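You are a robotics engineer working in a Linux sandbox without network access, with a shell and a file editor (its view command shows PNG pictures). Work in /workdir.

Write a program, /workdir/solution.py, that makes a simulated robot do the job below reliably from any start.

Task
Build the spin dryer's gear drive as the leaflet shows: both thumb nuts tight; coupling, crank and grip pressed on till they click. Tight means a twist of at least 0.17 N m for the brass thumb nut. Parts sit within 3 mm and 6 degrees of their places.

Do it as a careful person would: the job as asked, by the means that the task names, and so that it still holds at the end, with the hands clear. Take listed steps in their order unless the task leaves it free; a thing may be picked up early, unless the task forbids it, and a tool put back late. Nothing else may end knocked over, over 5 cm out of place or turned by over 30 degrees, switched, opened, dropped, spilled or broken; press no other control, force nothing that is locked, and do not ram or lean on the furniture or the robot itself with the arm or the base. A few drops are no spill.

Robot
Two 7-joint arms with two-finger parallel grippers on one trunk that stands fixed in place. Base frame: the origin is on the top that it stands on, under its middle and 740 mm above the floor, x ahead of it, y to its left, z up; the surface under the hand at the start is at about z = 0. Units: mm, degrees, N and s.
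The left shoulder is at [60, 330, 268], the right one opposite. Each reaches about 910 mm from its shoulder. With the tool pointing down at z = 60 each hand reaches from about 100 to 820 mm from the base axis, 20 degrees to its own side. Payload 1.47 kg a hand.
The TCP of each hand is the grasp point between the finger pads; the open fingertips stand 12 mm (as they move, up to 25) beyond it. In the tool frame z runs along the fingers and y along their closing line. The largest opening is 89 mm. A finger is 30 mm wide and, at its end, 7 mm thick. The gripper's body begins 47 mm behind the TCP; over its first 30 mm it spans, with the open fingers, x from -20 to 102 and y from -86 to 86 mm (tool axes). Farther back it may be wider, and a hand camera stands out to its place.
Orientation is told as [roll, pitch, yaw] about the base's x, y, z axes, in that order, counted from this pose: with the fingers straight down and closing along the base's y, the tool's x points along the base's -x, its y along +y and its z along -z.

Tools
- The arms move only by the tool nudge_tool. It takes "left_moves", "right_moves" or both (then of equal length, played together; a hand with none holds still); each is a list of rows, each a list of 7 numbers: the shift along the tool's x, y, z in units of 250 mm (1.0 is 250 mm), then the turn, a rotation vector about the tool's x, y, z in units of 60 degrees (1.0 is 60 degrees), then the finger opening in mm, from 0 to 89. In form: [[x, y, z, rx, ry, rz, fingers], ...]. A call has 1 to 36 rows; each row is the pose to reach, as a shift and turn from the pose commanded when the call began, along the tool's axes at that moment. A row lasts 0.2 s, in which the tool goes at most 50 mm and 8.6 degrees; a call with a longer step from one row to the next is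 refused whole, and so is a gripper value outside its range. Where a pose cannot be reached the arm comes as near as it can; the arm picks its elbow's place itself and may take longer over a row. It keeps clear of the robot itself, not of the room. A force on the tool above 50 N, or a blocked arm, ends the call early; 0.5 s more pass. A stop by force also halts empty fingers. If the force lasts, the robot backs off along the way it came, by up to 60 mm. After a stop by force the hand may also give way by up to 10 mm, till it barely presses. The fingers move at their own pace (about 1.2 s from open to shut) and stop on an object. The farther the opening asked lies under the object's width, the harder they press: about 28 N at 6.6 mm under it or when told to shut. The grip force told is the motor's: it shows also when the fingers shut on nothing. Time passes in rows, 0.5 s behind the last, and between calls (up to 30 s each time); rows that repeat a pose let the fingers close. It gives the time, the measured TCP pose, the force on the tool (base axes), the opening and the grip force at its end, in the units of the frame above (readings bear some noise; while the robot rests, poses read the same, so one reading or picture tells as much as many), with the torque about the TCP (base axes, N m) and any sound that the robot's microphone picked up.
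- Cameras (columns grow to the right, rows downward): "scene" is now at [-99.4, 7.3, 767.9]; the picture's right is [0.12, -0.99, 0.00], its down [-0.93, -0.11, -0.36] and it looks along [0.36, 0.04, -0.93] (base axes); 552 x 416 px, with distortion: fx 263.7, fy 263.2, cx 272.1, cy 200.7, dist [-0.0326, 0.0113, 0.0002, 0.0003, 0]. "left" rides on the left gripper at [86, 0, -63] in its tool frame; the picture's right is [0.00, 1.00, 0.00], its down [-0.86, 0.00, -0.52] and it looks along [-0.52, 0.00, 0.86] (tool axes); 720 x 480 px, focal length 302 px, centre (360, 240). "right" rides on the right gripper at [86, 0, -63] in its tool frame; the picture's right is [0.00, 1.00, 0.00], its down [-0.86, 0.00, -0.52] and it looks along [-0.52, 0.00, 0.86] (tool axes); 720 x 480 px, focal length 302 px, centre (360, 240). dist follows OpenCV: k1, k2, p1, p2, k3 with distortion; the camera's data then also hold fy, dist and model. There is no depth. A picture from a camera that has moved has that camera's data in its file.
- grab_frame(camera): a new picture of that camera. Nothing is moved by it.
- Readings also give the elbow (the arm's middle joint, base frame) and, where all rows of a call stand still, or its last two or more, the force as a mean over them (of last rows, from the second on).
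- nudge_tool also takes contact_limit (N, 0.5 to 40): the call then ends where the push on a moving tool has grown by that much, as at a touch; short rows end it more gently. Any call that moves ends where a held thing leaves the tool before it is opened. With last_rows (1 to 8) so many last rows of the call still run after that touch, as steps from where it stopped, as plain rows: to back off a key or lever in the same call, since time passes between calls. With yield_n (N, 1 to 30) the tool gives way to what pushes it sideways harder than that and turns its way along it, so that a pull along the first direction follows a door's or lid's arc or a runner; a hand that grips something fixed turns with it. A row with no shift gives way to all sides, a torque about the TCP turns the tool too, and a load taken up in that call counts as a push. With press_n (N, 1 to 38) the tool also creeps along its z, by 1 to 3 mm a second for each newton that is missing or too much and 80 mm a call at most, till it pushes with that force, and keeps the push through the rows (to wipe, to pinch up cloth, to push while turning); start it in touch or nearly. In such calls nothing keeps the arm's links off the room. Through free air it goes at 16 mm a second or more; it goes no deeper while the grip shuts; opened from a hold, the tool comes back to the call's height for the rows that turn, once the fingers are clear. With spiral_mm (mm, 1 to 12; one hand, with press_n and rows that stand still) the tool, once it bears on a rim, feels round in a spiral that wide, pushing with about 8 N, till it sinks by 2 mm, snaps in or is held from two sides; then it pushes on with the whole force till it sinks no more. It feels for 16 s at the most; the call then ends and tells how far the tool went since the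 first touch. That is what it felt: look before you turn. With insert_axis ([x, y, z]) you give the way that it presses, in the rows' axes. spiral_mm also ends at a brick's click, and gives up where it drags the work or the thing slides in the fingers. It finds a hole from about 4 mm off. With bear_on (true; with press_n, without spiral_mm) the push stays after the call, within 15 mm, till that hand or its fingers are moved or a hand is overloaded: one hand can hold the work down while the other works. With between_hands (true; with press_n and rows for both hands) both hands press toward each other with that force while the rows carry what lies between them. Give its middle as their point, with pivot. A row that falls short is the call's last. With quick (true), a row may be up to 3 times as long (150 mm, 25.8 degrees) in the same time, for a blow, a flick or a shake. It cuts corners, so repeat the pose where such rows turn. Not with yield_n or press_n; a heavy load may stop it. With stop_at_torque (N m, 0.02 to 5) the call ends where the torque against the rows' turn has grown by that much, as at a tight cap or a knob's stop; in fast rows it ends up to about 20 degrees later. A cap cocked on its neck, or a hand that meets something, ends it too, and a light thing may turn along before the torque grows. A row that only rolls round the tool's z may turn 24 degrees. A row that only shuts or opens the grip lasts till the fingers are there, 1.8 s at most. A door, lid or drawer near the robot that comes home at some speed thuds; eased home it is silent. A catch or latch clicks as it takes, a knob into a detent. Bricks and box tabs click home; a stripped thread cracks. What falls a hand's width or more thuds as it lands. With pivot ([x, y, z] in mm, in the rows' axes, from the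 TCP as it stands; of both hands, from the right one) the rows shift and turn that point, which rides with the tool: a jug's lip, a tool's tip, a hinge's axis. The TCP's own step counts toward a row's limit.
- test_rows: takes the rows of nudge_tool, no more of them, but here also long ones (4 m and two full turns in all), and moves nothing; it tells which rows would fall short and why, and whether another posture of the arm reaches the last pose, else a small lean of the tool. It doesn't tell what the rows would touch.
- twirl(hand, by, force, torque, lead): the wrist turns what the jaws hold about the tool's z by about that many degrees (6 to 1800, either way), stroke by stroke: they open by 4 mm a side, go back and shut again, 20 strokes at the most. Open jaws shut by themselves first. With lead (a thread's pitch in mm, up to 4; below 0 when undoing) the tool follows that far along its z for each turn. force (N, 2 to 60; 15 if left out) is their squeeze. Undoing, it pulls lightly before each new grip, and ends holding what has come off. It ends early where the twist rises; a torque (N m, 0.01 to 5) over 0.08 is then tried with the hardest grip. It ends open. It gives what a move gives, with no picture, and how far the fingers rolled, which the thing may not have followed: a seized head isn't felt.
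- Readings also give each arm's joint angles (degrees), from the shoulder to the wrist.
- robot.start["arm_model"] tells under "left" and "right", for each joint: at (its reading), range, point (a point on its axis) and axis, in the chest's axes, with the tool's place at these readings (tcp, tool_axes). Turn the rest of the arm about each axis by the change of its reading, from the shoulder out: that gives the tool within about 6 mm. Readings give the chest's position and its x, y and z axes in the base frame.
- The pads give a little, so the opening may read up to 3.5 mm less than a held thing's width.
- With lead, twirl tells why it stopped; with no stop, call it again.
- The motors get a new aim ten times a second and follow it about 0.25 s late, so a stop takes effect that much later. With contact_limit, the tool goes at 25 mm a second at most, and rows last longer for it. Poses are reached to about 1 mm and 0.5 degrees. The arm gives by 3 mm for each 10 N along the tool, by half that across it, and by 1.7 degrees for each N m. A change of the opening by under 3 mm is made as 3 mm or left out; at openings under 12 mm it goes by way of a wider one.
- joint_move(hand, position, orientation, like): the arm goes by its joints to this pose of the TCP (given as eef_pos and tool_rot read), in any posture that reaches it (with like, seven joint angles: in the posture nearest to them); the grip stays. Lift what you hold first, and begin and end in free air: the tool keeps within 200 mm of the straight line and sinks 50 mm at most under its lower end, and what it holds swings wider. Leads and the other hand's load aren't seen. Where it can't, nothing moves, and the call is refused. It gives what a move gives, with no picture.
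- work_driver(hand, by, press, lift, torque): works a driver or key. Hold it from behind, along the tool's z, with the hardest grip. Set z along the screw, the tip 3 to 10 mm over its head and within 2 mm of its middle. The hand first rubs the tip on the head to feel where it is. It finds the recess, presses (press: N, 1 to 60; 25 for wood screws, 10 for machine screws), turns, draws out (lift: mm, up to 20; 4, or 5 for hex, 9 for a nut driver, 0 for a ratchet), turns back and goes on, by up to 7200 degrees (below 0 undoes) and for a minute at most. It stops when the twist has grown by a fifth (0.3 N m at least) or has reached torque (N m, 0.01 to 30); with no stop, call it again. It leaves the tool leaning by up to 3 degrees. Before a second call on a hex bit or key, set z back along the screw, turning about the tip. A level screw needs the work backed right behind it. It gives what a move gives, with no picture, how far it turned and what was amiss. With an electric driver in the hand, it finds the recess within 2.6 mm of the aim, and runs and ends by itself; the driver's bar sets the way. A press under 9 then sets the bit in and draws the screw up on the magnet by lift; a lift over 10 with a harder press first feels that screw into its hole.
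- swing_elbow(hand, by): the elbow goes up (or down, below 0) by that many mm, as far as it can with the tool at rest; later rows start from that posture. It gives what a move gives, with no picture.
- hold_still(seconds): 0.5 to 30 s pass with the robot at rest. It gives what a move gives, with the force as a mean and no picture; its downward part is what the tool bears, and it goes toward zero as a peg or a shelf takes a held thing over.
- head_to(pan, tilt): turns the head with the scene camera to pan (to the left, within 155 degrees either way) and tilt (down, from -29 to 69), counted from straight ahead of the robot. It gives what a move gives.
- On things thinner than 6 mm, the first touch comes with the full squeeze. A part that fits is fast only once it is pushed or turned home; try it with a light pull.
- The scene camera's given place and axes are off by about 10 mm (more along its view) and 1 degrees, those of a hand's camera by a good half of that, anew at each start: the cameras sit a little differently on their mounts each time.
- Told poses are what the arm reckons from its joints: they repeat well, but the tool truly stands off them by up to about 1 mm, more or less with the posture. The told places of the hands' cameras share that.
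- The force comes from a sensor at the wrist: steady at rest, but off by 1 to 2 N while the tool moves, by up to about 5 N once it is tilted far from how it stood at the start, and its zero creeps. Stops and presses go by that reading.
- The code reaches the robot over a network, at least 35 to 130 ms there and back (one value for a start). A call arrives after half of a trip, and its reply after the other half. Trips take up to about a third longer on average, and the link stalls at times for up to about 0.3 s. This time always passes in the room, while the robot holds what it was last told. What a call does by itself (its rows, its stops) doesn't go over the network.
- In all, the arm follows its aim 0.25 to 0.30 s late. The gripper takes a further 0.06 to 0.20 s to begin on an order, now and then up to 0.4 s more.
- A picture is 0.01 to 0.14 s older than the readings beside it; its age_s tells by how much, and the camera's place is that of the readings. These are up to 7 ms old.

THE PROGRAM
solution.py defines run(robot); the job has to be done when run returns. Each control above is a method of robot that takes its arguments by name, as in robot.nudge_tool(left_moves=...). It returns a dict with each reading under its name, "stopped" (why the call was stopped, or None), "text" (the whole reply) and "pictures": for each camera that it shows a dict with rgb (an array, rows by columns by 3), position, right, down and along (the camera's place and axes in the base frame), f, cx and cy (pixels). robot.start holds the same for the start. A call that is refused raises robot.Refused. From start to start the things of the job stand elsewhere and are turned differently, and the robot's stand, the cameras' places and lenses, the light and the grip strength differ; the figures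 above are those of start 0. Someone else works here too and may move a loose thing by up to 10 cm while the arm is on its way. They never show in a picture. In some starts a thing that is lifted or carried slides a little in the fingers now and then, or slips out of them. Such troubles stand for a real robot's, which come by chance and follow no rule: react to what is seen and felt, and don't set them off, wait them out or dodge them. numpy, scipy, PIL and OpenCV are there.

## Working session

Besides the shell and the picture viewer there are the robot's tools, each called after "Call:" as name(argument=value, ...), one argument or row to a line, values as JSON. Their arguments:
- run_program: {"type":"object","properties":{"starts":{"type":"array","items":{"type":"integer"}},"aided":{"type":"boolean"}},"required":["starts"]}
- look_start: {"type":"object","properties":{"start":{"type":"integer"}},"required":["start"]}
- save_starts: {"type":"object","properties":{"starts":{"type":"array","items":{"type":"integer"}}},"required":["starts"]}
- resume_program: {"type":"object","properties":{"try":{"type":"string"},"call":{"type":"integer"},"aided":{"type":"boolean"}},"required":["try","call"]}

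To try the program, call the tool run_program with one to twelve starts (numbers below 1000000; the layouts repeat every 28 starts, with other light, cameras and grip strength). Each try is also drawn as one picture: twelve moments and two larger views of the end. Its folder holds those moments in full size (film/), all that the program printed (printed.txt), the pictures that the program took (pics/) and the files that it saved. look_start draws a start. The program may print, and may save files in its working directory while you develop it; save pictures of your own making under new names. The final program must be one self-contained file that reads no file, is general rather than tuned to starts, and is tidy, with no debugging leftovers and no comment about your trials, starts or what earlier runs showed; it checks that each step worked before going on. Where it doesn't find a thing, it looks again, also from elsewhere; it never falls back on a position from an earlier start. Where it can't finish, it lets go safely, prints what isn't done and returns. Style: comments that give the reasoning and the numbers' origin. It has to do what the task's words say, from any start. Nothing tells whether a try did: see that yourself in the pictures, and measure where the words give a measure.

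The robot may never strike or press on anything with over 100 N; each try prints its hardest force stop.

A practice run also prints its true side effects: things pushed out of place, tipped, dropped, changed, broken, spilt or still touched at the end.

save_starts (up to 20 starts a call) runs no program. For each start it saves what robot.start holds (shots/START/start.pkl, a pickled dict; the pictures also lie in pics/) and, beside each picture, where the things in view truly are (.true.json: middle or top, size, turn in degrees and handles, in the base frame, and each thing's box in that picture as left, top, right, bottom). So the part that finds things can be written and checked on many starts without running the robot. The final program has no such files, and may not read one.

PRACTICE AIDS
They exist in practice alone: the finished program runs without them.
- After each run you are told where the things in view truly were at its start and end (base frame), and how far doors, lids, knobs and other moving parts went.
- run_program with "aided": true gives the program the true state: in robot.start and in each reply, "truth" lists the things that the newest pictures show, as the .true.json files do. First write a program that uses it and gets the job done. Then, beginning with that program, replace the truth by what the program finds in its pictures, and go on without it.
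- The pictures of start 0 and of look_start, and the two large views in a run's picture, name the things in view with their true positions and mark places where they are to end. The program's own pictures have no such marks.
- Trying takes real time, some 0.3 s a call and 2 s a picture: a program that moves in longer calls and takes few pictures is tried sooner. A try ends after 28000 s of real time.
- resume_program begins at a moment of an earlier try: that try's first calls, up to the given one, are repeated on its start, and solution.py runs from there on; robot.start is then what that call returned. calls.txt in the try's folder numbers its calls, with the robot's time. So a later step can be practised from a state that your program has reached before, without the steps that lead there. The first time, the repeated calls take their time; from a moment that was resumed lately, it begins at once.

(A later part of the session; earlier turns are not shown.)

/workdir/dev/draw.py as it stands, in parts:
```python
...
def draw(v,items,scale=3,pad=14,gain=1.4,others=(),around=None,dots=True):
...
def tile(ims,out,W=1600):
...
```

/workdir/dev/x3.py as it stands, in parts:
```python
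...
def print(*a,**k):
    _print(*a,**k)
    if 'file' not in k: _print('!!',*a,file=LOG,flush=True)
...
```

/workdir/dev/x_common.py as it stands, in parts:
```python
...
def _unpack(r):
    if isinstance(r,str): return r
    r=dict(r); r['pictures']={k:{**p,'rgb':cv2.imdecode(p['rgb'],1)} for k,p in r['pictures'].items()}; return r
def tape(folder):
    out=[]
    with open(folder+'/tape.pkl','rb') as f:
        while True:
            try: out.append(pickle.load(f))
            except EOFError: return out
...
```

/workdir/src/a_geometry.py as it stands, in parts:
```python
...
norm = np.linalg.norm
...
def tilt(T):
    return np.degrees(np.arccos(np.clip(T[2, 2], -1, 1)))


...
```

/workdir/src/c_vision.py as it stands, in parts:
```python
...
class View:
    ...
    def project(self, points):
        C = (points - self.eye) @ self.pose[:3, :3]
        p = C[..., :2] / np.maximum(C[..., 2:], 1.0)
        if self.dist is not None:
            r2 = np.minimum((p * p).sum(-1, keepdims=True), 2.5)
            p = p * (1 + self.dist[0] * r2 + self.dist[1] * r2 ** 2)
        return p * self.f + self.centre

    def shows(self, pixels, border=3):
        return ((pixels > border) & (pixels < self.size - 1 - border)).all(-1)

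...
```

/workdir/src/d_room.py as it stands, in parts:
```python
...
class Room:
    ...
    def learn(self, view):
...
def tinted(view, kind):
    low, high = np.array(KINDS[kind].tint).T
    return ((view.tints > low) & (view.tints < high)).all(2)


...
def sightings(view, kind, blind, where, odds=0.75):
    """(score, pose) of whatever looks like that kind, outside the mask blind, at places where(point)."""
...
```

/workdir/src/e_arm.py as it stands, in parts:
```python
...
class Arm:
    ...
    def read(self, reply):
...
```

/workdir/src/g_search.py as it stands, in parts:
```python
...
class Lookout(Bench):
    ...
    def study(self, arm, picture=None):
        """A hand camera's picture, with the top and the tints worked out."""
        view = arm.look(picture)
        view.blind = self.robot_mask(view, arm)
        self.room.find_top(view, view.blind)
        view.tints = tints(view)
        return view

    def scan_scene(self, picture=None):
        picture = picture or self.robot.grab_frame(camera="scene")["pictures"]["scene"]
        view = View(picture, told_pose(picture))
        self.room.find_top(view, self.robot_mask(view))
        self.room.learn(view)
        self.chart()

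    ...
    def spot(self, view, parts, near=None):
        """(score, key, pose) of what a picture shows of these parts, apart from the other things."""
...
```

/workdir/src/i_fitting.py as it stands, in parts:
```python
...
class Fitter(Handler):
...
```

```bash
cd /workdir && cat src/i_fitting.py dev/x_common.py dev/x3.py dev/build.sh
```

```text
# ---------------------------------------------------------------------------------------------
# Building the drive
# ---------------------------------------------------------------------------------------------

# For each part, from the stack of measured heights: x and z of its seat on the base (the grip's on
# the crank), how far above that its pin ends, and how far above it a light push may leave it.
SEATS = {
    "pinion": (PIN_X["pinion"], 12, 24, 2.5),
    "white": (PIN_X["white"], 12, 32.5, 2.5),
    "spacer": (PIN_X["yellow"], PLATE_TOP, 30, 2.5),
    "yellow": (PIN_X["yellow"], 23, 17, 2.5),
    "bridge": (0, PILLAR_TOP, 40.5, 2.5),
    "nut": (STUD_X, 52, 11, 8),  # its thread takes 6 mm above the bridge
    "coupling": (PIN_X["pinion"], 59, 9, 8.5),
    "crank": (PIN_X["yellow"], 74, 11, 6),
    "grip": (CRANK_ARM, 12.5, 25, 15),
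}
PRESSED = {"coupling": 16, "crank": 12.2, "grip": 37.9}  # and the height on which to press them
MESHES = {"white": ("pinion", 0), "yellow": ("white", 0.5)}  # its 12-toothed mate, its own phase


class Fitter(Handler):
    TIGHT = 0.26  # N m: half as much again as the task asks, for the wrist reads to about 0.04

    def part(self, key):
        return next(p for p in self.parts if p.key == key)

    def spin(self, T):
        return heading((inv(self.base.pose) @ T)[:, 0])

    def mark_spin(self, key):
        part = self.part(key)
        return np.angle(part.votes) / (2 * np.pi) * part.kind.mark[1]

    def seat(self, part):
        x, z = SEATS[part.key][:2]
        host = self.part("crank") if part.key == "grip" else self.base
        return host.pose @ shift(-x if part is self.part("nut") else x, 0, z)

    def spins(self, part):
        """The turns on its seat with which a part goes on."""
        if part.key in MESHES:
            # The mate stands towards +x: where it shows a tooth, this gear has to show a gap.
            mate, phase = MESHES[part.key]
            mate_teeth = (self.mark_spin(mate) - 180) / 30
            return (np.arange(round(360 / part.kind.pitch)) + 0.5 - mate_teeth - phase) * part.kind.pitch
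        if part.key == "crank":
            return [180 + self.mark_spin("yellow")]
        return range(0, 360, 15) if part.kind.round else [0]

    def rate_mounting(self, side, part, holds, width, most=36):
        """The worth of mounting a part, for each of these tool poses in its frame and each spin."""
        spins = self.spins(part)
        spins = spins[::max(1, len(spins) // most)]
        goals = [self.seat(part) @ turn(z=a) @ G for G in holds for a in spins]
        return self.rate(side, goals, width + 8, [part]).reshape(len(holds), -1)

    def fit_arm(self, part):
        """The side whose arm can mount a part best, and the worth that is good enough for that."""
        width, holds, _ = grasps(part, shift(z=100))
        holds = [G for G in holds if G[2, 2] < -0.99 and abs(G[1, 0]) < 0.01]
        best = {side: self.rate_mounting(side, part, holds, width, 12).max() for side in self.arms}
        side = max(best, key=best.get)
        if best[side] <= 0:
            raise Trouble(f"no hand can get to the {part.kind.name}'s place")
        return side, min(8, 0.7 * best[side])

    def pick(self, part, fit_side, enough):
        """Take a part so that it can be mounted as it is held, or else so that it can be set down better."""
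        families = [grasps(part, part.pose)]
        if abs(tilt(part.pose) - 90) < 5:
            families.append(endwise_grasps(part, part.pose))
        choices = []
        for side, (width, holds, drawbacks) in itertools.product(self.arms, families):
            if not len(holds):
                continue
            worth = self.rate(side, part.pose @ holds, width + 16, [part])
            far = norm(self.base.pose[:3, 3] - SHOULDER[side]) / 100  # the far arm has to push the other one aside
            plumb = np.nonzero((worth >= enough) & (holds[:, 2, 2] < -0.99))[0]
            mounting = self.rate_mounting(side, part, holds[plumb], width, 6).max(1) if len(plumb) else []
            choices += [(100 + min(worth[k], m, 14) + (worth[k] + m) / 20 - far, side, holds[k], width)
                        for k, m in zip(plumb, mounting) if m >= enough]
            if any(choice[0] > 50 for choice in choices):
                continue
            places = self.spots(part, {side, fit_side})
            for k in [k for k in np.argsort(drawbacks - worth)[:12] if worth[k] > 0]:
                goals = places @ rest_for(part.kind, part.pose, holds[k]) @ holds[k]
                setting = self.rate(side, goals, width + 16, [part]).max()
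                if setting > 0:
                    choices.append((min(worth[k], setting, 18) - drawbacks[k] - far / 2, side, holds[k], width))
        if not choices:
            raise Trouble(f"no hand can get at the {part.kind.name}")
        _, side, G, width = max(choices, key=lambda choice: choice[0])
        self.take(self.arms[side], part, G, width)

    def regard_base(self, view, hiding=()):
        """Measure the base, and with it what is on it, as this arm in this posture sees it."""
        placed = [p for p in self.parts if p.placed]
        level = shift(z=-self.base.pose[2, 3])
        T = view.fit(FITTINGS, level @ self.base.pose, [1, 1, 0.3, 0, 0, 0.3], others=hiding,
                     riders=[(p.body, level @ p.pose) for p in placed])
        for p in placed + [self.base]:
            p.pose = T @ inv(self.base.pose) @ p.pose
        for part in [p for p in placed if p.kind.mark]:
            self.regard_mark(view, part, [*hiding, *self.things([part])])

    def regard_mark(self, view, part, others):
        """Teeth are faint in one picture, so all pictures vote on them, the newer ones more."""
        (mark, pitch), shares = part.kind.mark, np.arange(8) / 8
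        fits = [view.match(mark, framed(self.base.pose, part.pose) @ turn(z=s * pitch), others) for s in shares]
        part.votes = 0.7 * part.votes + np.dot(fits, np.exp(2j * np.pi * shares))

    def regard_crank(self, view, hiding):
        """The crank turns freely and sags on its shaft by 2 or 3 degrees, which moves its pin."""
        crank = self.part("crank")
        others = [*hiding, *self.things([crank, self.part("grip")])]
        seat = framed(turn(z=heading(crank.pose[:, 0])), self.seat(crank))
        fits = [view.fit(crank.body, seat @ turn(z=a) @ turn(y=sag), [0.5, 0, 0, 0, 2, 3], seat, others, reach=4)
                for a in (0, -3, 3, -6, 6) for sag in (1, 3.5)]
        crank.pose = max(fits, key=lambda U: view.match(crank.body, U, others))

    def mount(self, arm, spin):
        part, (_, _, entry, slack) = arm.load[0], SEATS[arm.load[0].key]

        def goal(up=0.0):
            return self.seat(part) @ shift(z=up) @ turn(z=spin) @ inv(arm.load[1])

        self.come_over(arm, goal())
        stands = [goal(entry + 12)]
        if part.key == "bridge":  # right over its place it would hide the whole base
            stands = [stands[0] @ shift(y=y) for y in (-45, 45)]
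        arm.go(stands[np.argmax(self.rate(arm.side, stands, arm.opening))], mm=5, contact_limit=6)
        view = arm.look()
        hiding = [(part.body, self.regard_load(arm, view))]
        self.regard_base(view, hiding)
        if part.key == "grip":
            self.regard_crank(view, hiding)
        if norm((goal(entry + 12) - arm.pose)[:2, 3]) > 5:
            arm.go(goal(entry + 12), mm=5, contact_limit=6)
        arm.go(goal(entry + 3), mm=2, degrees=4, contact_limit=6)
        arm.clicked = False
        self.insert(arm, goal()[2, 3], slack)
        if part.key == "crank":  # the leaflet has it point over the nut; the gears turn with it
            self.twist(arm, np.linspace(0, wrap(180 - self.spin(arm.pose @ arm.load[1])), 12).clip(-45, 45), repeat=2)
        if part.key in PRESSED:  # above about 20 N a part slides in the fingers
            arm.push(20, arm.pose[2, 3] - goal()[2, 3] + 3)
        self.feel_load(arm)
        part.pose = framed(turn(z=heading((arm.pose @ arm.load[1])[:, 0])), self.seat(part))
        part.placed, part.votes, part.done, arm.load = True, 0j, arm.clicked, None
        arm.set_fingers(arm.opening + 8)
        self.leave(arm)
        if not part.done:
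            self.inspect(arm.look(), part)
            part.done = part.key != "nut" and part.key not in PRESSED

    def twist(self, arm, angles, repeat=0, **options):
        """Turn the load about its own axis."""
        held = arm.load[1]
        arm.play([arm.pose @ held @ turn(z=a) @ inv(held) for a in [*angles] + [angles[-1]] * repeat], **options)

    def insert(self, arm, seat_z, slack):
        """Lower the load onto its pin, feeling for the pin and for the gaps between teeth."""
        part = arm.load[0]
        swing = {"white": 7, "yellow": 6, "bridge": 1, "crank": 14}.get(part.key, 4)  # over half a tooth
        for wide, way in itertools.product((1, 2), ("lower", "spiral", "twist")):
            if way == "lower":
                way_down = self.seat(part)[:3, 2] * (seat_z - 3 - arm.pose[2, 3])
                arm.line(shift(*way_down) @ arm.pose, mm=2, contact_limit=4)
            elif way == "spiral":
                arm.play([arm.pose] * 3, press_n=8, spiral_mm=1 + wide)
            else:
                self.twist(arm, wide * swing * np.sin(np.linspace(0, 2 * np.pi, 25)), press_n=5)
            self.feel_load(arm)
            # The arm gives by 0.3 mm for each newton, which its readings don't show.
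            if arm.pose[2, 3] - seat_z < slack or arm.clicked:
                return
        raise Trouble(f"the {part.kind.name} won't go on")

    def inspect(self, view, part):
        """See that a part is on its pin, and how far above its seat."""
        part.placed = False
        self.regard_base(view, [(part.body, part.pose)])
        if part.key == "grip":
            self.regard_crank(view, [(part.body, part.pose)])
        others, seat, (*_, slack) = self.things([part]), self.seat(part), SEATS[part.key]
        stand = seat @ turn(z=heading((inv(seat) @ part.pose)[:, 0])) @ turn(y=2 * (part.key == "crank"))
        loose = [1, 1, 3, 1, 1, 3] if part.key == "grip" else [0.4, 0.4, 3, 0, 2 * (part.key == "crank"), 3]
        fits = [view.fit(part.body, stand @ shift(z=up), loose, stand, others, reach=4) for up in np.arange(0, slack + 7, 3)]
        T = max(fits, key=lambda U: view.match(part.body, U, others))
        if view.match(part.body, T, others) < self.THERE:
            part.lose(T[:3, 3])
            part.fallen = True
            raise Trouble(f"the {part.kind.name} is not on its pin")
        part.pose, height = T, T[2, 3] - seat[2, 3]
        if height > slack:
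            raise Trouble(f"the {part.kind.name} sits too high")
        part.placed = True
        if part.kind.mark:
            self.regard_mark(view, part, others)
        return height

    def find_again(self, view, part, reach):
        if part.placed:
            self.inspect(view, part)
        else:
            super().find_again(view, part, reach)

    def best_hand(self, part, goals, opening):
        worth = {side: self.rate(side, goals, opening, [part]) for side in self.arms}
        # A hand that is over the part already may as well stay as it is.
        _, side, k = max((w - min(norm(self.arms[side].pose - above(goals[k], self.RISE)), 30) / 10, side, k)
                         for side in worth for k, w in enumerate(worth[side]))
        if worth[side][k] <= 0:
            raise Trouble(f"no hand can get to the {part.kind.name}")
        return self.arms[side], goals[k]

    def press(self, part):
        """Press a part home with the shut fingertips, which lie across one of the coupling's dogs."""
        goals = [part.pose @ turn(z=a) @ shift(z=PRESSED[part.key] + 4 + fingertip(0)) @ TOOL_DOWN
                 for a in range(30, 360, 60)]
        arm, goal = self.best_hand(part, goals, 0)
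        self.reach_for(arm, part, goal, 0, reaches=[10])
        arm.clicked = False
        arm.line(shift(z=-10) @ arm.pose, mm=1.5, contact_limit=4)
        arm.push(44, SEATS[part.key][3] + 3)  # the robot stops by itself at 50 N
        part.done = arm.clicked
        self.leave(arm)
        if not part.done:
            raise Trouble(f"the {part.kind.name} has not clicked")

    def free_rolls(self, arm, nut, opening):
        """The ends of the longest stroke, of up to 168 degrees, that wrist and room allow."""
        rolls = np.arange(-168, 169, 12)
        Q = arm.joints + np.outer(SENSE[arm.side] * rolls, np.eye(7)[6])
        free = (abs(Q[:, 6]) < 165) & (self.air(arm.side, Q, hand_balls(opening), [nut], close=True).min(1) > 4)
        first = rolls[~free & (rolls < 0)].max(initial=-180) + 12
        last = rolls[~free & (rolls > 0)].min(initial=180) - 12
        stroke = min(last - first, 168)
        if stroke < 36:
            raise Trouble("there is no room to turn the nut")
        first = np.clip(-stroke // 2, first, last - stroke)
        self.make_room(arm, Q[(rolls >= first) & (rolls <= first + stroke)])
        return first, first + stroke

    def screw(self, nut):
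        """Run a nut down in quick strokes, then tighten it with the hardest grip."""
        width, low, _ = nut.kind.hold
        goals = [nut.pose @ turn(z=a) @ shift(z=low + fingertip(width)) @ TOOL_DOWN for a in range(0, 360, 15)]
        arm, goal = self.best_hand(nut, goals, width + 9)
        self.reach_for(arm, nut, goal, width + 9)
        roll, (first, last) = 0, self.free_rolls(arm, nut, width + 13)
        to_go, push = nut.pose[2, 3] - self.seat(nut)[2, 3], 0.6  # mm; the push makes about 2 N

        def grip_anew(back, rise):
            shares = np.linspace(0, 1, int(np.ceil(abs(back) / 24)) + 1).tolist() + [1] * 3
            arm.play([arm.pose @ shift(z=-s * rise) @ turn(z=s * back) for s in shares], [width + 9] * (len(shares) - 1) + [0])
            if arm.stopped or abs(arm.opening - width) > 3:
                raise Trouble(f"the fingers lost the nut: {arm.stopped}")

        for k in range(int(360 * (to_go + 3) / (last - first)) + 1):  # the thread's pitch is 1 mm
            grip_anew(first - roll, push if k else 0)
            start, stroke = arm.pose, last - first
            shares = np.linspace(0, 1, int(np.ceil(stroke / 24)) + 1)[1:].tolist() + [1]
            arm.play([start @ shift(z=s * (stroke / 360 + push)) @ turn(z=s * stroke) for s in shares], stop_at_torque=0.15)
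            roll = first + (heading((inv(start) @ arm.pose)[:, 0]) + 6) % 360 - 6
            if arm.stopped:
                break
        for _ in range(4):
            grip_anew(first - roll, 0)
            start = arm.pose
            twist = arm.tighten(min(last - first, 90), self.TIGHT)
            roll = first + heading((inv(start) @ arm.pose)[:, 0])
            if twist > 0.8 * self.TIGHT:
                break
        else:
            raise Trouble("the nut does not get tight")
        self.leave(arm)
        nut.done = self.inspect(arm.look(), nut) < 2
        if not nut.done:
            raise Trouble("the nut binds before it is down")

    def advance(self, part):
        """Do whatever comes next for this part."""
        arm = next((arm for arm in self.arms.values() if arm.load), None)
        if part.placed:
            return self.screw(part) if part.key == "nut" else self.press(part)
        if part.pose is None and not arm:
            return self.search([self.study(one) for one in self.arms.values()
                                if part.last_place is not None and norm(one.pose[:3, 3] - part.last_place) < 300])
        fit_side, enough = self.fit_arm(part)
        if not arm:
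            return self.pick(part, fit_side, enough)
        G = inv(arm.load[1])
        worth = self.rate_mounting(arm.side, part, [G], arm.opening)[0]
        if tilt(G) > 168 and worth.max() >= 0.8 * enough:
            self.mount(arm, self.spins(part)[np.argmax(worth)])
        else:
            self.set_down(arm, fit_side)

    def recover(self):
        for arm in self.arms.values():
            try:
                self.leave(arm)
            except Trouble as trouble:
                print(trouble)

    def build(self):
        self.survey()
        for part in self.parts:
            for _ in range(24):
                try:
                    self.advance(part)
                except (Trouble, self.robot.Refused) as trouble:
                    print(trouble)
                    self.recover()
                if part.done:
                    break
            else:
                raise Trouble(f"gave up on the {part.kind.name}")

# ---- development only
import pickle,time,os
np.set_printoptions(precision=2,suppress=True,linewidth=170)
NAMES={'red pinion':'pinion','white double gear':'white','black spacer':'spacer','yellow crank gear':'yellow','silver bridge plate':'bridge','brass thumb nut':'nut','green coupling':'coupling','grey crank':'crank','black crank grip':'grip'}
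LOG=open('log.txt','w')
def log(*a): print(*a,file=LOG,flush=True)
def _pack(r):
    r=dict(r); r['pictures']={k:{**p,'rgb':cv2.imencode('.png',p['rgb'],[cv2.IMWRITE_PNG_COMPRESSION,1])[1]} for k,p in (r.get('pictures') or {}).items()}; return r
def _unpack(r):
    if isinstance(r,str): return r
    r=dict(r); r['pictures']={k:{**p,'rgb':cv2.imdecode(p['rgb'],1)} for k,p in r['pictures'].items()}; return r
def tape(folder):
    out=[]
    with open(folder+'/tape.pkl','rb') as f:
        while True:
            try: out.append(pickle.load(f))
            except EOFError: return out
class Spy:
    """Logs and records calls; with /workdir/dev/resume.txt ('folder call') the first calls come from that try's tape."""
    def __init__(s,r,old=None):
        s.r=r; s.Refused=r.Refused; s.n=0; s.old=old or []; s.out=open('tape.pkl','wb')
        if old is None and 'arm_model' not in r.start or old is None and r.start['time_s']>0:
            folder,n=open('/workdir/dev/resume.txt').read().split(); s.old=tape('/workdir/runs/'+folder)[:int(n)+1]
        s.start=_unpack(s.old[0][1]) if s.old else r.start
        s.truth=s.start.get('truth'); pickle.dump(('start',_pack(s.start)),s.out)
    def __getattr__(s,name):
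        def call(**kw):
            s.n+=1; f1=lambda v:' '.join('%g'%x for x in np.round(np.ravel(v),1)+0.)
            short=' '.join(f'{k[0]}{len(v)}[{f1(np.array(v[-1])*[250,250,250,60,60,60,1])}]' if k.endswith('_moves') else f'{k}={f1(v) if isinstance(v,list) else v}' for k,v in kw.items() if k not in('like','position','orientation'))
            if s.n<len(s.old):
                if s.old[s.n][0]!=name: log('TAPE MISMATCH',s.n,name,s.old[s.n][0]); raise SystemExit('tape mismatch')
                r=_unpack(s.old[s.n][1])
            else:
                try: r=getattr(s.r,name)(**kw)
                except s.Refused as x: r=str(x)
            pickle.dump((name,r if isinstance(r,str) else _pack(r)),s.out); s.out.flush()
            if isinstance(r,str): log('#%d'%s.n,name,short,kw.get('position'),kw.get('orientation'),'REFUSED',r); raise s.Refused(r)
            if r.get('truth'): s.truth=r['truth']
            h=kw.get('hand') or ('left' if 'left_moves' in kw else 'right')
            if 'time_s' in r:
                extra=[l for l in r['text'].split('\n') if not l.startswith(('time_s','left_','right_','chest','head pan','left joints allow','right joints allow')) and l!=r['stopped']]
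                st=(r['stopped'] or '').replace('the force on the tool changed by as much as was asked','touch').split('; the commanded pose')[0].replace('stopped in ','')
                log('#%d'%s.n,name[:5],short,'| t%.0f'%r['time_s'],f1(r[h+'_eef_pos']),'/',f1(r[h+'_tool_rot']),'F',f1(r[h+'_force']),'Tz',r[h+'_wrist_torque'][2],'w',r[h+'_grip_width'],r[h+'_grip_force'],('q '+f1(np.round(r[h+'_joint angles']))) if name=='joint_move' else '','STOP '+st if st else '',' | '.join(extra)[:500])
            else: log('#%d'%s.n,name[:5],short,r['text'][:300] if name!='grab_frame' else '')
            return r
        return call

import traceback
exec(open('/workdir/dev/draw.py').read())
def show(T): return 'None' if T is None else f'{T[:3,3].round(1)} y{heading(T[:,0]):.1f} t{tilt(T):.1f}'
N=[0]
def save(b,v,items,name,others=()):
    name=f'{b.robot.n:03d}_{name}'
    try: tile([draw(v,items,3,20,others=others),draw(v,items,3,20,others=others,dots=False)],name+'.png')
    except Exception as e: log('draw',e)
    pickle.dump(dict(rgb=v.rgb,pose=v.pose,tool=v.tool,side=[k for k,a in b.arms.items() if getattr(a,'view',None) is v][0] if any(getattr(a,'view',None) is v for a in b.arms.values()) else None,items=[T for _,T in items],opening=[a.opening for a in b.arms.values()],all=[(p.key,p.pose,p.placed) for p in [b.base]+b.parts]),open(name+'.pkl','wb'))
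def truth(b,part,T):
    if not b.robot.truth or T is None: return ''
    c=carry(T,part.body.points); c=(c.min(0)+c.max(0))/2
    ts=[t for t in b.robot.truth if NAMES.get(t['name'])==part.key]
    if not ts: return 'TRUTH unseen'
    t=min(ts,key=lambda t:norm(np.array(t['centre'])-c))
    return f"TRUTH d{(c-np.array(t['centre'])).round(1)} y{t['yaw']} t{t['tilt']} z{t['foot_top_z']}"
_look=Arm.look
def look(s,picture=None):
    s.view=_look(s,picture); return s.view
Arm.look=look
_print=print
def print(*a,**k):
    _print(*a,**k)
    if 'file' not in k: _print('!!',*a,file=LOG,flush=True)
class Dev(Fitter):
    def find_again(s,view,part,reach):
        T0=part.pose
        if part.placed: return super().find_again(view,part,reach)
        try: super().find_again(view,part,reach)
        finally:
            T=T0 if part.pose is None else part.pose; o=s.things([part])
            log('  seen',part.key,show(part.pose),'d',(T-T0)[:2,3].round(1),'m%.2f'%view.match(part.body,T,o),truth(s,part,T)); save(s,view,[(part.body,T)],part.key+'_seen',o)
    def take(s,arm,part,G,width):
        log('TAKE',part.key,arm.side,G[:3,3].round(1),'lean %.0f'%(180-tilt(G)),'rate %.1f'%s.rate(arm.side,[part.pose@G],width+16,[part])[0],'cpu %.0f'%time.process_time())
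        super().take(arm,part,G,width); h=arm.load[1]; T=arm.view.tool@h
        log('  held',h[:3,3].round(1),'m%.2f'%arm.view.match(part.body,T),truth(s,part,T)); save(s,arm.view,[(part.body,T)],part.key+'_shut')
    def regard_load(s,arm,view):
        part,h0=arm.load
        try: T=super().regard_load(arm,view)
        except Trouble: save(s,view,[(part.body,view.tool@h0)],part.key+'_loadbad'); log(truth(s,part,view.tool@h0)); raise
        log('  load',arm.load[1][:3,3].round(1),turn_of(arm.load[1]@inv(h0)).round(1),'m%.2f'%view.match(part.body,T),truth(s,part,T)); save(s,view,[(part.body,T)],part.key+'_load'); return T
    def regard_base(s,view,hiding=()):
        super().regard_base(view,hiding); log('  base',show(s.base.pose),'m%.2f'%view.match(FITTINGS,s.base.pose,[*hiding,*s.things([s.base])]),' '.join(f'{p.key}:{s.mark_spin(p.key):.0f}({abs(p.votes):.2f})' for p in s.parts if p.placed and p.kind.mark))
    def regard_crank(s,view,hiding):
        super().regard_crank(view,hiding); c=s.part('crank'); log('  crank',show(inv(s.seat(c))@c.pose),'m%.2f'%view.match(c.body,c.pose,hiding)); save(s,view,[(c.body,c.pose)],'crank_on',hiding)
    def mount(s,arm,spin):
        part=arm.load[0]; log('MOUNT',part.key,'spin %.0f'%spin,'rate %.1f'%s.rate(arm.side,[s.seat(part)@turn(z=spin)@inv(arm.load[1])],arm.opening+8)[0]); super().mount(arm,spin)
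    def insert(s,arm,z,slack):
        p=arm.pose; log('  insert to z %.1f'%z); super().insert(arm,z,slack); log('  gap %.1f'%(arm.pose[2,3]-z),'side',(arm.pose-p)[:2,3].round(1))
    def set_down(s,arm,side): log('SETDOWN',arm.load[0].key,side); super().set_down(arm,side)
    def inspect(s,view,part):
        T0=part.pose
        try: return super().inspect(view,part)
        finally:
            T=T0 if part.pose is None else part.pose; o=s.things([part])
            log('  INSPECT',part.key,show(inv(s.seat(part))@T),'m%.2f'%view.match(part.body,T,o),truth(s,part,T)); save(s,view,[(part.body,T)],part.key+'_after',o)
    def screw(s,nut): log('SCREW'); super().screw(nut)
    def press(s,part): log('PRESS',part.key); super().press(part)
    def search(s,views=()):
        s.searches=getattr(s,'searches',0)+1
        if s.searches>4: raise RuntimeError('too many searches')
        log('SEARCH'); super().search(views); log('  found',' '.join(p.key+str(p.pose[:2,3].round())+('' if tilt(p.pose)<5 else 't%.0f'%tilt(p.pose)) for p in [s.base]+s.parts if p.pose is not None and not p.placed))
    def recover(s):
        s.troubles=getattr(s,'troubles',0)+1
        super().recover()
        if s.troubles>8: raise RuntimeError('too many troubles')
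def run(robot):
    robot=Spy(robot); b=Dev(robot)
    try: b.build()
    except Exception: print(traceback.format_exc()[-900:])
    print('done:',sum(p.done for p in b.parts),'cpu %.0f'%time.process_time(),'trust',np.array([a.trust for a in b.arms.values()]))
#!/bin/bash
# usage: build.sh [dev files...]
cd /workdir; cat src/[a-y]_*.py "$@" > solution.py; python -c "import ast;ast.parse(open('/workdir/solution.py').read())"
```

```bash
cd /workdir && ls runs | tail -20 && ls runs/020_start1 && cat dev/replay.py dev/seg.sh dev/m.py dev/vw.py dev/ed.py dev/draw.py && cat runs/020_start1/log.txt | cut -c1-220 | tail -50; nproc; free -g
```

```text
008_start10
008_start22
008_start3
008_start6
009_start6
010_start6
011_start6
012_start6
013_start6
014_start6
015_start6
016_start6
017_start0
017_start1
018_start6
019_start6
020_start0
020_start1
020_start2
020_start3
calls.txt
film.png
log.txt
printed.txt
solution.py
tape.pkl
# offline: rebuild the room from a try's pictures (first n calls) 
exec(open('/workdir/dev/dv.py').read())
os.chdir('/tmp'); exec(open('/workdir/dev/x_common.py').read()); os.chdir('/workdir')
def rebuild(folder,n=10**9):
    tp=tape('/workdir/runs/'+folder)[:n]
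    class R:
        class Refused(Exception): pass
        start=_unpack(tp[0][1])
    b=Fitter(R); b.scan_scene(R.start['pictures']['scene'])
    for s,a in b.arms.items(): b.room.learn(b.study(a,R.start['pictures'][s]))
    for name,r in tp[1:]:
        r=_unpack(r)
        if isinstance(r,str): continue
        if name=='grab_frame':
            (c,p),=r['pictures'].items()
            if c=='scene': b.scan_scene(p)
            else: b.room.learn(b.study(b.arms[c],p))
        else:
            for a in b.arms.values(): a.read(r)
    b.chart(); return b
def roommap(b,out='dev/v.png'):
    H=np.max([z*(plan<0) for z,plan in b.room.slabs],axis=0)
    im=cv2.applyColorMap(np.uint8(H*0.9),cv2.COLORMAP_JET)[...,::-1].copy(); im[b.room.inside(b.room.walls,b.room.cells)<0]//=2
    for body,T in b.things()+STAND:
        P=carry(T,body.points); P=P[P[:,2]<330]; im[b.room.index(P)]=255
    Image.fromarray(cv2.resize(im[::-1,::-1],None,fx=2,fy=2,interpolation=0)).save(out)
#!/bin/bash
# seg.sh folder pattern nlines [occurrence]
f=$(ls -d /workdir/runs/$1)/log.txt; n=$(grep -n "$2" $f | sed -n "${4:-1}p" | cut -d: -f1); sed -n "$n,+$3p" $f | sed 's/contact_limit/cl/; s/(right hand)//; s/(left hand)//; s/nudge //; s/  */ /g' | grep -v "grab_" | cut -c1-${W:-170}
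# montage of the left halves (overlay) of saved pictures: m.py folder name...
import sys,glob,numpy as np,cv2
from PIL import Image
exec(open('/workdir/dev/draw.py').read().split('def tile')[1].join(['def tile','']))
f=glob.glob('/workdir/runs/'+sys.argv[1]+'*')[0]; ims=[]
for n in sys.argv[2:]:
    p=sorted(glob.glob(f'{f}/{n}*.png'))[0]; im=np.array(Image.open(p).convert('RGB'))
    h,w=im.shape[:2]
    im=im[:,:w//2] if w>900 or (im[:,:w//2]==im[:,w-w//2:]).all(2).mean()>.5 else im[:h//2]
    s=min(1,520/max(im.shape[:2])); im=cv2.resize(im,None,fx=s,fy=s,interpolation=cv2.INTER_AREA).copy()
    cv2.putText(im,p.split('/')[-1][:-4],(3,14),0,.5,(255,255,0),1); ims.append(im)
tile(ims,'/workdir/dev/v.png')
exec(open('/workdir/dev/replay.py').read())
_T={}
def load_view(folder,name):
    if folder not in _T: _T[folder]=_unpack(next(iter([pickle.load(open(f'/workdir/runs/{folder}/tape.pkl','rb'))]))[1])
    d=pickle.load(open(f'/workdir/runs/{folder}/{name}.pkl','rb'))
    side=d.get('side') or [l for l in open(f'/workdir/runs/{folder}/log.txt') if l.startswith('#') and 'grab_' in l and int(l.split()[0][1:])<=int(name.split('_')[0])][-1].split('camera=')[1].split()[0]
    p=dict(_T[folder]['pictures'][side]); p['rgb']=d['rgb']
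    v=View(p,d['pose'],[(fingers(d['opening'][side=='right']),d['tool'])]); v.tool=d['tool']; v.side=side
    return v,d
def sub(f,a,b,n=1):
    f='/workdir/'+f; s=open(f).read(); assert s.count(a)>=1,(f,a); open(f,'w').write(s.replace(a,b,n))
def between(f,a,b,new):
    f='/workdir/'+f; s=open(f).read(); i=s.index(a); j=s.index(b,i) if b else len(s); open(f,'w').write(s[:i]+new+s[j:])
from PIL import Image
def draw(v,items,scale=3,pad=14,gain=1.4,others=(),around=None,dots=True):
    P=[v.project(v.contour(b,T,others,step=1.5)[0]) for b,T in items]; P=np.vstack(P+[np.zeros((0,2))])
    Q=P if around is None else v.project(np.atleast_2d(around))
    if not len(Q): Q=np.array([[0,0],v.size])
    lo=np.clip(Q.min(0)-pad,0,v.size-10).astype(int);hi=np.clip(Q.max(0)+pad,lo+10,v.size).astype(int)
    im=cv2.resize(v.rgb[lo[1]:hi[1],lo[0]:hi[0]],None,fx=scale,fy=scale,interpolation=cv2.INTER_CUBIC)
    im=(255*(im/255.)**(1/gain)).astype(np.uint8)
    if dots:
      for p in ((P-lo+.5)*scale-.5).round().astype(int):
        if 0<=p[0]<im.shape[1] and 0<=p[1]<im.shape[0]: im[p[1],p[0]]=(255,0,255)
    return im
def tile(ims,out,W=1600):
    rows=[[]];x=0
    for im in ims:
        if x+im.shape[1]>W and rows[-1]: rows.append([]);x=0
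        rows[-1].append(im);x+=im.shape[1]
    W=max(sum(i.shape[1] for i in r) for r in rows)
    H=sum(max(i.shape[0] for i in r) for r in rows);o=np.zeros((H,W,3),np.uint8);y=0
    for r in rows:
        x=0
        for im in r: o[y:y+im.shape[0],x:x+im.shape[1]]=im;x+=im.shape[1]
        y+=max(i.shape[0] for i in r)
    Image.fromarray(o).save(out)
#32 joint hand=right | t77 572.7 -34.9 342.1 / -0.2 -0.1 -150.1 F -0.2 -0.4 0.2 Tz 0.02 w 49.9 0.0 q 27 26 4 64 -2 90 1  
#33 joint hand=right | t81 379.8 225.2 329.8 / -0.1 0.1 120.1 F -0.2 -0.2 0.4 Tz 0.01 w 49.9 0.0 q 61 43 -3 38 2 99 119  
#34 grab_ camera=right 
#35 joint hand=left | t84 275.4 -42.5 150 / -0.1 0 -150.1 F 0.6 -0.2 -0.4 Tz 0.0 w 49.9 0.0 q 58 -2 2 132 0 49 90  
#36 joint hand=right | t87 624.8 -199.3 360.8 / -0.4 -0.3 152.7 F 0 0 -0.1 Tz 0.01 w 49.9 0.1 q 14 23 -2 64 2 92 40  
#37 joint hand=right | t89 472.9 -605 362.4 / -0.4 0.3 -173.7 F 0.1 0.1 0.3 Tz 0.0 w 49.9 0.1 q -28 4 -6 90 1 86 -41  
#38 joint hand=right | t92 128.7 -724.3 329.8 / -0.1 0.2 -139.9 F -0.5 -0.1 0.4 Tz 0.02 w 49.9 0.1 q -76 -15 -4 116 -1 79 -120  
#39 grab_ camera=right 
#40 joint hand=right | t96 440.5 -648.6 361.6 / 0.4 -0.7 -179.8 F -0.3 0 0.1 Tz 0.01 w 49.9 0.1 q -46 4 6 90 -1 86 -39  
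#41 joint hand=right | t98 639.4 -327.8 360.9 / 0.6 0.3 140 F 0.1 -0.1 0.4 Tz 0.01 w 49.9 0.0 q 1 24 -1 64 0 93 40  
#42 joint hand=right | t100 549.7 80.8 329.9 / 0.2 0 100.1 F 0 0 0 Tz 0.0 w 49.9 0.0 q 40 43 0 38 0 99 120  
#43 grab_ camera=right 
#44 joint hand=right | t114 528.5 -36.4 368.3 / 0.1 -0.1 77.3 F -0.1 0.2 -0.1 Tz 0.01 w 49.9 0.2 q 32 17 0 72 0 91 135  
#45 joint hand=right | t115 453 -154.6 350.7 / -0.1 0.1 53.9 F -0.2 -0.1 0.2 Tz 0.01 w 49.9 0.1 q 22 -9 2 107 0 82 150  
#46 joint hand=left | t117 149.6 -182.2 240.2 / 0 -0.1 -140 F 0.6 -0.1 -0.1 Tz -0.01 w 49.9 0.1 q 78 9 3 104 0 67 120  
#47 grab_ camera=left 
#48 joint hand=left | t131 104.8 -97.1 149.8 / 0 0 -114.1 F 0.5 -0.4 0 Tz -0.01 w 49.9 0.1 q 80 -2 4 133 0 49 150  
#49 joint hand=left | t132 15 -97.4 149.7 / 0 0.1 -126 F 0.4 0.1 -0.4 Tz 0.0 w 49.9 0.1 q 84 -2 12 132 0 49 150  
#50 joint hand=right | t136 259.8 16.3 330.3 / 0.2 0.1 -120.3 F 0.1 -0.1 0.2 Tz 0.01 w 49.9 0.0 q 57 -16 3 116 1 79 0  
#51 grab_ camera=right 
#52 joint hand=right | t141 592.5 -238.1 365.5 / -0.3 0.7 -110.4 F -0.1 -0.2 -0.1 Tz 0.02 w 49.9 0.0 q 9 14 1 77 1 89 -60  
#53 joint hand=right | t143 549.4 -742.7 330.7 / 0.1 0.2 -100 F -0.4 0.3 0.1 Tz 0.0 w 49.9 0.1 q -39 43 -2 38 2 99 -121  
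#54 grab_ camera=right 
#55 joint hand=left | t147 193.9 -78.3 149.6 / 0 0.1 -102.1 F 0.2 0 -0.7 Tz 0.0 w 49.9 0.0 q 70 -2 2 132 0 49 150  
#56 joint hand=left | t148 275.9 -42.3 149.6 / 0 0.1 -89.9 F 0.4 -0.4 -0.3 Tz 0.0 w 49.9 0.0 q 63 -2 -4 132 0 49 150  
#57 joint hand=right | t150 327 -800.4 393.2 / -0.4 0.7 179.4 F -0.1 0 -0.3 Tz 0.0 w 49.9 0.0 q -58 16 -4 70 2 94 -61  
#58 joint hand=right | t153 130.1 -735.1 395.1 / -0.9 0.1 99.6 F -0.3 0 -0.3 Tz 0.01 w 49.9 0.2 q -78 -12 -2 102 0 90 0  
#59 joint hand=right | t155 11.9 -605.9 329.9 / 0 0.1 20 F -0.5 0 0 Tz 0.02 w 49.9 0.0 q -99 -39 -1 134 0 85 61  
#60 grab_ camera=right 
#61 joint hand=right | t160 178.3 -652.9 291.1 / 0.1 0 50.1 F -0.2 -0.1 0.1 Tz 0.01 w 49.9 0.1 q -68 -26 -1 132 -1 75 61  
#62 joint hand=right | t162 367 -586.8 239.9 / 0 0.1 80.1 F -0.1 -0.1 0.1 Tz 0.02 w 49.9 0.1 q -40 -14 0 129 0 64 60  
#63 grab_ camera=right 
!! Traceback (most recent call last):
  File "solution.py", line 1836, in run
    try: b.build()
         ~~~~~~~^^
  File "solution.py", line 1708, in build
    self.survey()
    ~~~~~~~~~~~^^
  File "solution.py", line 1172, in survey
    self.search(views)
    ~~~~~~~~~~~^^^^^^^
  File "solution.py", line 1829, in search
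    log('SEARCH'); super().search(views); log('  found',' '.join(p.key+str(p.pose[:2,3].round())+('' if tilt(p.pose)<5 else 't%.0f'%tilt(p.pose)) for p in [s.base]+s.parts if p.pose is not None and not p.placed))
                   ~~~~~~~~~~~~~~^^^^^^^
  File "solution.py", line 1130, in search
    raise Trouble("not found: " + ", ".join(p.kind.name for p in left))
<run_path>.Trouble: not found: grey crank

!! done: 0 cpu 62 trust [0.92 0.92]
2
               total        used        free      shared  buff/cache   available
Mem:               3           0           3           0           0           3
Swap:              0           0           0
```

```bash
cd /workdir && cat dev/dv.py && cat > dev/s1.py <<'EOF'
exec(open('/workdir/dev/replay.py').read())
exec(open('/workdir/dev/draw.py').read())
tp=tape('/workdir/runs/020_start1')
class R:
    class Refused(Exception): pass
    start=_unpack(tp[0][1])
b=Fitter(R); b.scan_scene(R.start['pictures']['scene'])
views=[]
for s,a in b.arms.items(): v=b.study(a,R.start['pictures'][s]); b.room.learn(v); views.append(v)
for name,r in tp[1:]:
    r=_unpack(r)
    if isinstance(r,str): continue
    if name=='grab_frame':
        (c,p),=r['pictures'].items()
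        if c=='scene': b.scan_scene(p)
        else: v=b.study(b.arms[c],p); b.room.learn(v); views.append(v)
    else:
        for a in b.arms.values(): a.read(r)
ims=[]
c=np.array([223,-392,10.])
for v in views:
    px=v.project(c[None])
    if v.shows(px,20)[0]:
        s=sightings(v,'crank',v.blind,lambda p:norm(p-c)<100)
        print(norm(v.eye-c).round(),[(round(a,2),T[:3,3].round()) for a,T in s])
        x,y=px[0].astype(int); sl=np.s_[max(y-70,0):y+70,max(x-90,0):x+90]
        m=tinted(v,'crank'); 
        ims.append(cv2.resize(np.hstack([v.rgb[sl],np.dstack([m[sl]*255,v.top[sl]*100,v.blind[sl]*255]).astype(np.uint8)]),None,fx=2,fy=2))
tile(ims,'dev/v.png')
EOF
python dev/s1.py
```

```text
# offline helpers: loads the source modules into one namespace
import glob,pickle,time,sys,os,json
from PIL import Image
for _f in sorted(glob.glob('/workdir/src/[a-y]_*.py')): exec(compile(open(_f).read(),_f,'exec'))
exec(open('/workdir/dev/draw.py').read())
np.set_printoptions(precision=2,suppress=True,linewidth=170)
def toolpose(last,h):
    T=shift(*last[h+'_eef_pos']);T[:3,:3]=Rotation.from_euler('xyz',last[h+'_tool_rot'],degrees=True).as_matrix();return T@TOOL_DOWN
565.0 [(0.2, array([ 188., -389.,   12.]))]
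506.0 [(0.39, array([ 189., -390.,   12.]))]
461.0 [(0.36, array([ 188., -390.,   12.]))]
590.0 [(0.39, array([ 190., -390.,   12.]))]
527.0 [(0.23, array([ 194., -380.,   12.]))]
763.0 []
682.0 [(0.4, array([ 193., -395.,   12.]))]
394.0 [(0.39, array([ 189., -388.,   12.]))]
623.0 []
541.0 []
428.0 [(0.22, array([ 188., -390.,   12.]))]
```

View /workdir/dev/v.png

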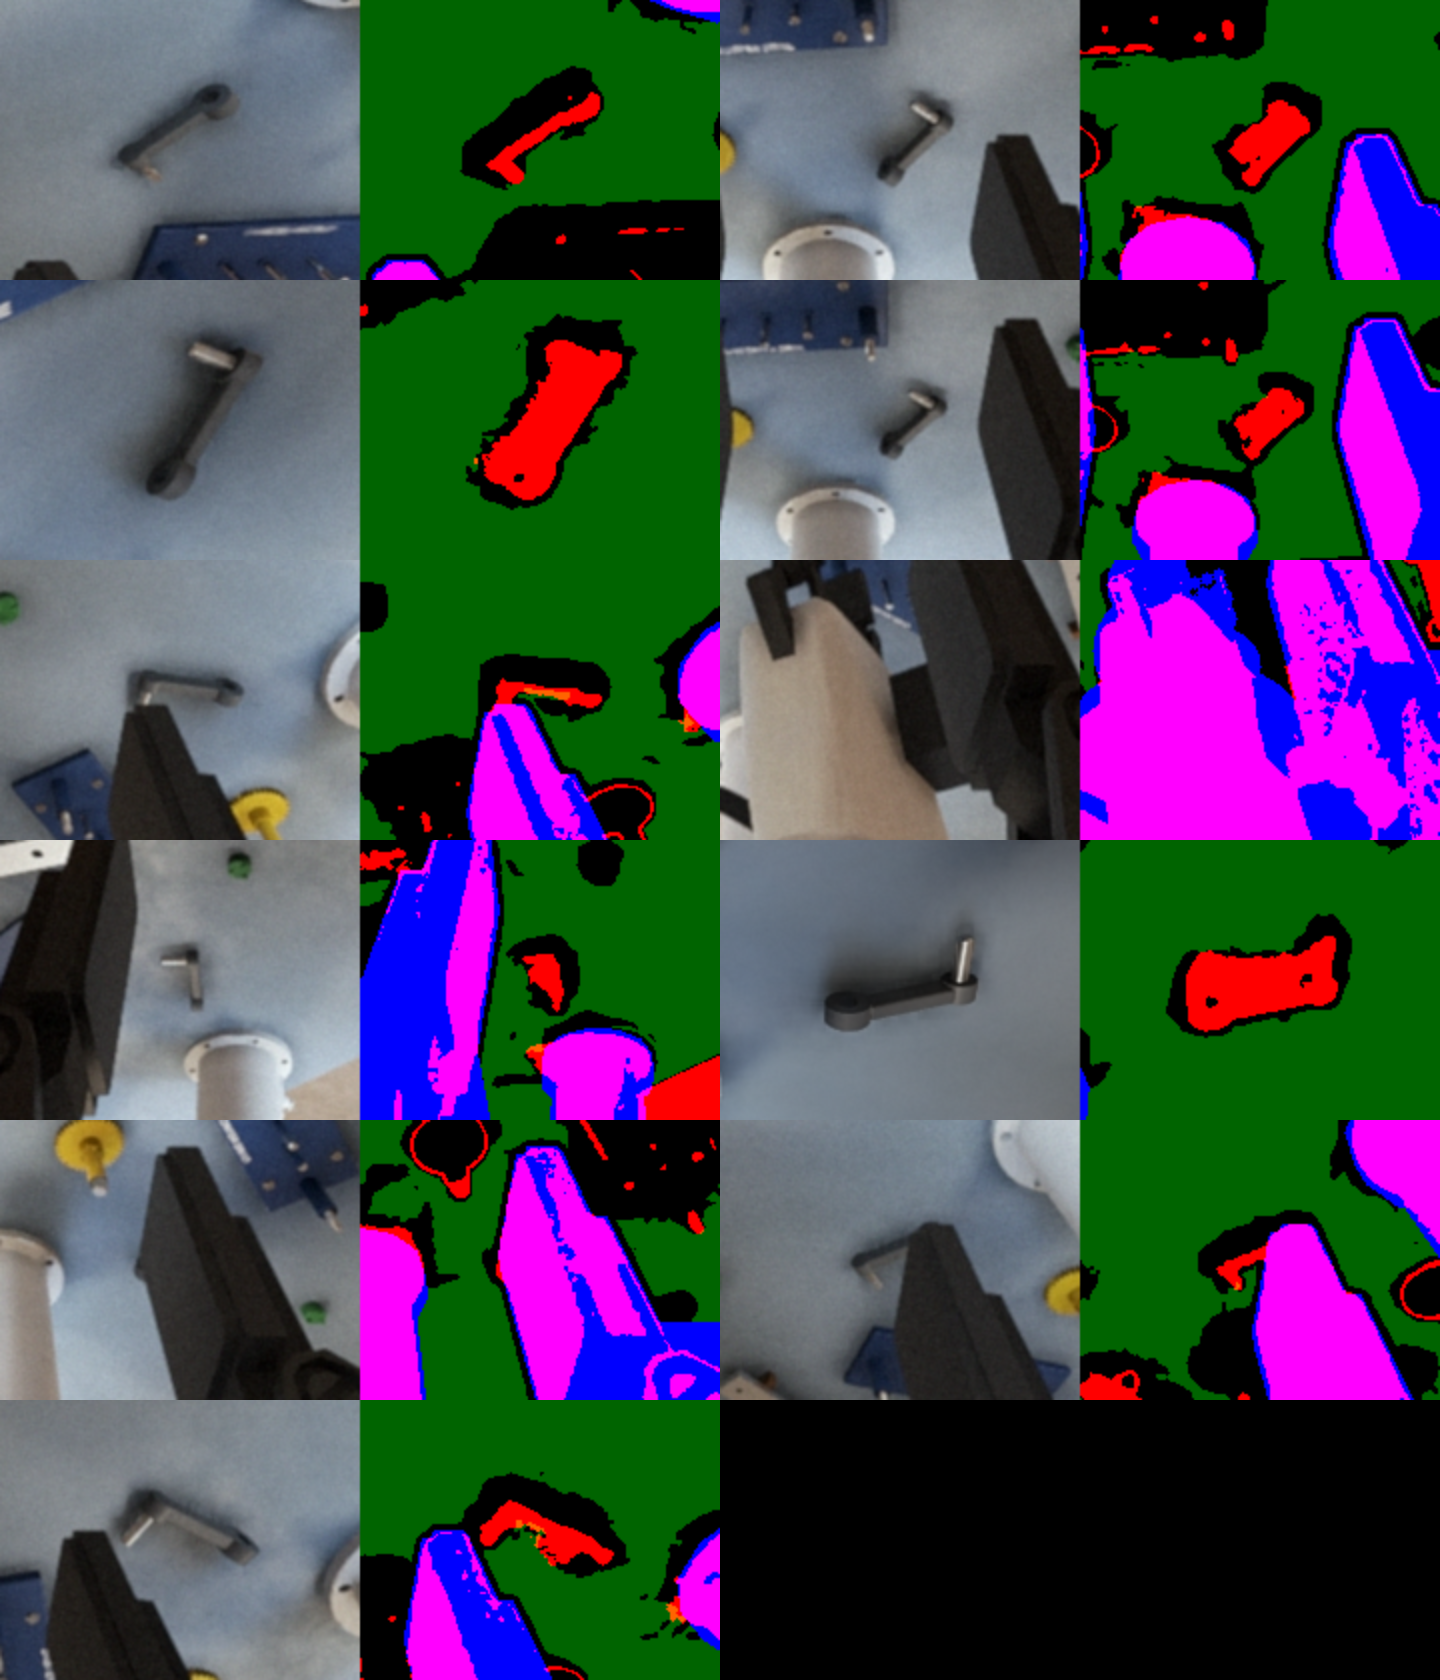

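```bash
cd /workdir && cat > dev/s2.py <<'EOF'
exec(open('/workdir/dev/s1.py').read().split('ims=[]')[0])
seen=[]
for i,v in enumerate(views):
    s=b.spot(v,[b.base]+b.parts); seen+=s
    print(i,' '.join(f'{k}:{a:.2f}{T[:2,3].round().astype(int)}t{tilt(T):.0f}' for a,k,T in s))
EOF
python dev/s2.py; cat runs/020_start1/printed.txt | head -30 | cut -c1-200
```

```text
0 white:0.70[391 -36]t0 spacer:0.76[492 -64]t0
1 
2 base:0.60[ 347 -269]t0 pinion:0.36[214  17]t0 white:0.39[395 -36]t0 spacer:0.52[494 -65]t0
3 pinion:0.30[212  19]t0 white:0.67[392 -37]t0 yellow:0.55[ 210 -225]t0 nut:0.75[225 -72]t0
4 white:0.34[396 -36]t0 spacer:0.51[495 -66]t0 nut:0.60[227 -73]t0
5 
6 white:0.32[396 -35]t0 spacer:0.57[495 -62]t0
7 pinion:0.45[212  20]t0 yellow:0.66[ 211 -225]t0 nut:0.89[225 -71]t0
8 
9 
10 pinion:0.35[211  19]t0
11 
12 pinion:0.34[211  19]t0 white:0.41[394 -36]t0
13 yellow:0.68[ 210 -224]t0
14 base:0.45[ 347 -266]t0 pinion:0.33[211  22]t0 white:0.61[392 -35]t0 spacer:0.65[493 -62]t0 yellow:0.41[ 209 -223]t0 nut:0.81[224 -69]t0
15 
16 
17 base:0.27[ 345 -260]t0 spacer:0.40[490 -72]t0
Traceback (most recent call last):
  File "solution.py", line 1836, in run
    try: b.build()
         ~~~~~~~^^
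  File "solution.py", line 1708, in build
    self.survey()
    ~~~~~~~~~~~^^
  File "solution.py", line 1172, in survey
    self.search(views)
    ~~~~~~~~~~~^^^^^^^
  File "solution.py", line 1829, in search
    log('SEARCH'); super().search(views); log('  found',' '.join(p.key+str(p.pose[:2,3].round())+('' if tilt(p.pose)<5 else 't%.0f'%tilt(p.pose)) for p in [s.base]+s.parts if p.pose is not None and no
                   ~~~~~~~~~~~~~~^^^^^^^
  File "solution.py", line 1130, in search
    raise Trouble("not found: " + ", ".join(p.kind.name for p in left))
<run_path>.Trouble: not found: grey crank

done: 0 cpu 62 trust [0.92 0.92]
```

```bash
cd /workdir && sed -i 's/^seen=\[\]/b.chart(); seen=[]/' dev/s2.py && python dev/s2.py
```

```text
0 white:0.70[391 -36]t0 spacer:0.76[492 -64]t0
1 nut:0.73[ 396 -583]t0 coupling:0.53[ 306 -539]t0 grip:0.58[ 257 -679]t90
2 base:0.60[ 347 -269]t0 pinion:0.36[214  17]t0 white:0.39[395 -36]t0 spacer:0.52[494 -65]t0 bridge:0.69[ 459 -391]t0 nut:0.76[ 403 -581]t0 coupling:0.49[ 308 -540]t0 crank:0.39[ 189 -390]t90 grip:0.47[ 230 -662]t90 grip:0.40[ 186 -383]t90
3 pinion:0.30[212  19]t0 white:0.67[392 -37]t0 yellow:0.55[ 210 -225]t0 nut:0.75[225 -72]t0 crank:0.36[ 188 -390]t90 grip:0.35[ 246 -409]t90
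4 white:0.34[396 -36]t0 spacer:0.51[495 -66]t0 spacer:0.27[ 231 -670]t0 nut:0.86[ 404 -582]t0 nut:0.60[227 -73]t0 coupling:0.44[ 309 -540]t0 crank:0.39[ 190 -390]t90 grip:0.50[ 230 -662]t90 grip:0.40[ 188 -384]t90
5 spacer:0.33[ 186 -387]t90 bridge:0.62[ 456 -393]t0 nut:0.78[ 399 -585]t0 coupling:0.47[ 307 -541]t0 grip:0.65[ 227 -665]t90
6 white:0.32[396 -35]t0 spacer:0.57[495 -62]t0
7 pinion:0.45[212  20]t0 yellow:0.66[ 211 -225]t0 nut:0.89[225 -71]t0
8 spacer:0.45[ 253 -425]t90 nut:0.86[ 403 -584]t0 coupling:0.42[ 308 -541]t0 crank:0.40[ 193 -395]t90 grip:0.29[ 246 -436]t90
9 bridge:0.54[ 457 -389]t0 nut:0.75[ 402 -580]t0 coupling:0.47[ 307 -539]t0 grip:0.46[ 229 -661]t90
10 pinion:0.35[211  19]t0
11 
12 pinion:0.34[211  19]t0 white:0.41[394 -36]t0
13 yellow:0.68[ 210 -224]t0 coupling:0.48[ 309 -539]t0 crank:0.39[ 189 -388]t90 grip:0.56[ 261 -677]t90
14 base:0.45[ 347 -266]t0 pinion:0.33[211  22]t0 white:0.61[392 -35]t0 spacer:0.65[493 -62]t0 yellow:0.41[ 209 -223]t0 bridge:0.78[ 459 -388]t0 nut:0.81[224 -69]t0
15 grip:0.44[ 230 -663]t90
16 coupling:0.55[ 305 -539]t0 grip:0.50[ 256 -678]t90
17 base:0.27[ 345 -260]t0 spacer:0.29[ 190 -374]t90 spacer:0.40[490 -72]t0 nut:0.75[ 401 -583]t0 coupling:0.54[ 307 -540]t0 grip:0.49[ 228 -664]t90
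```

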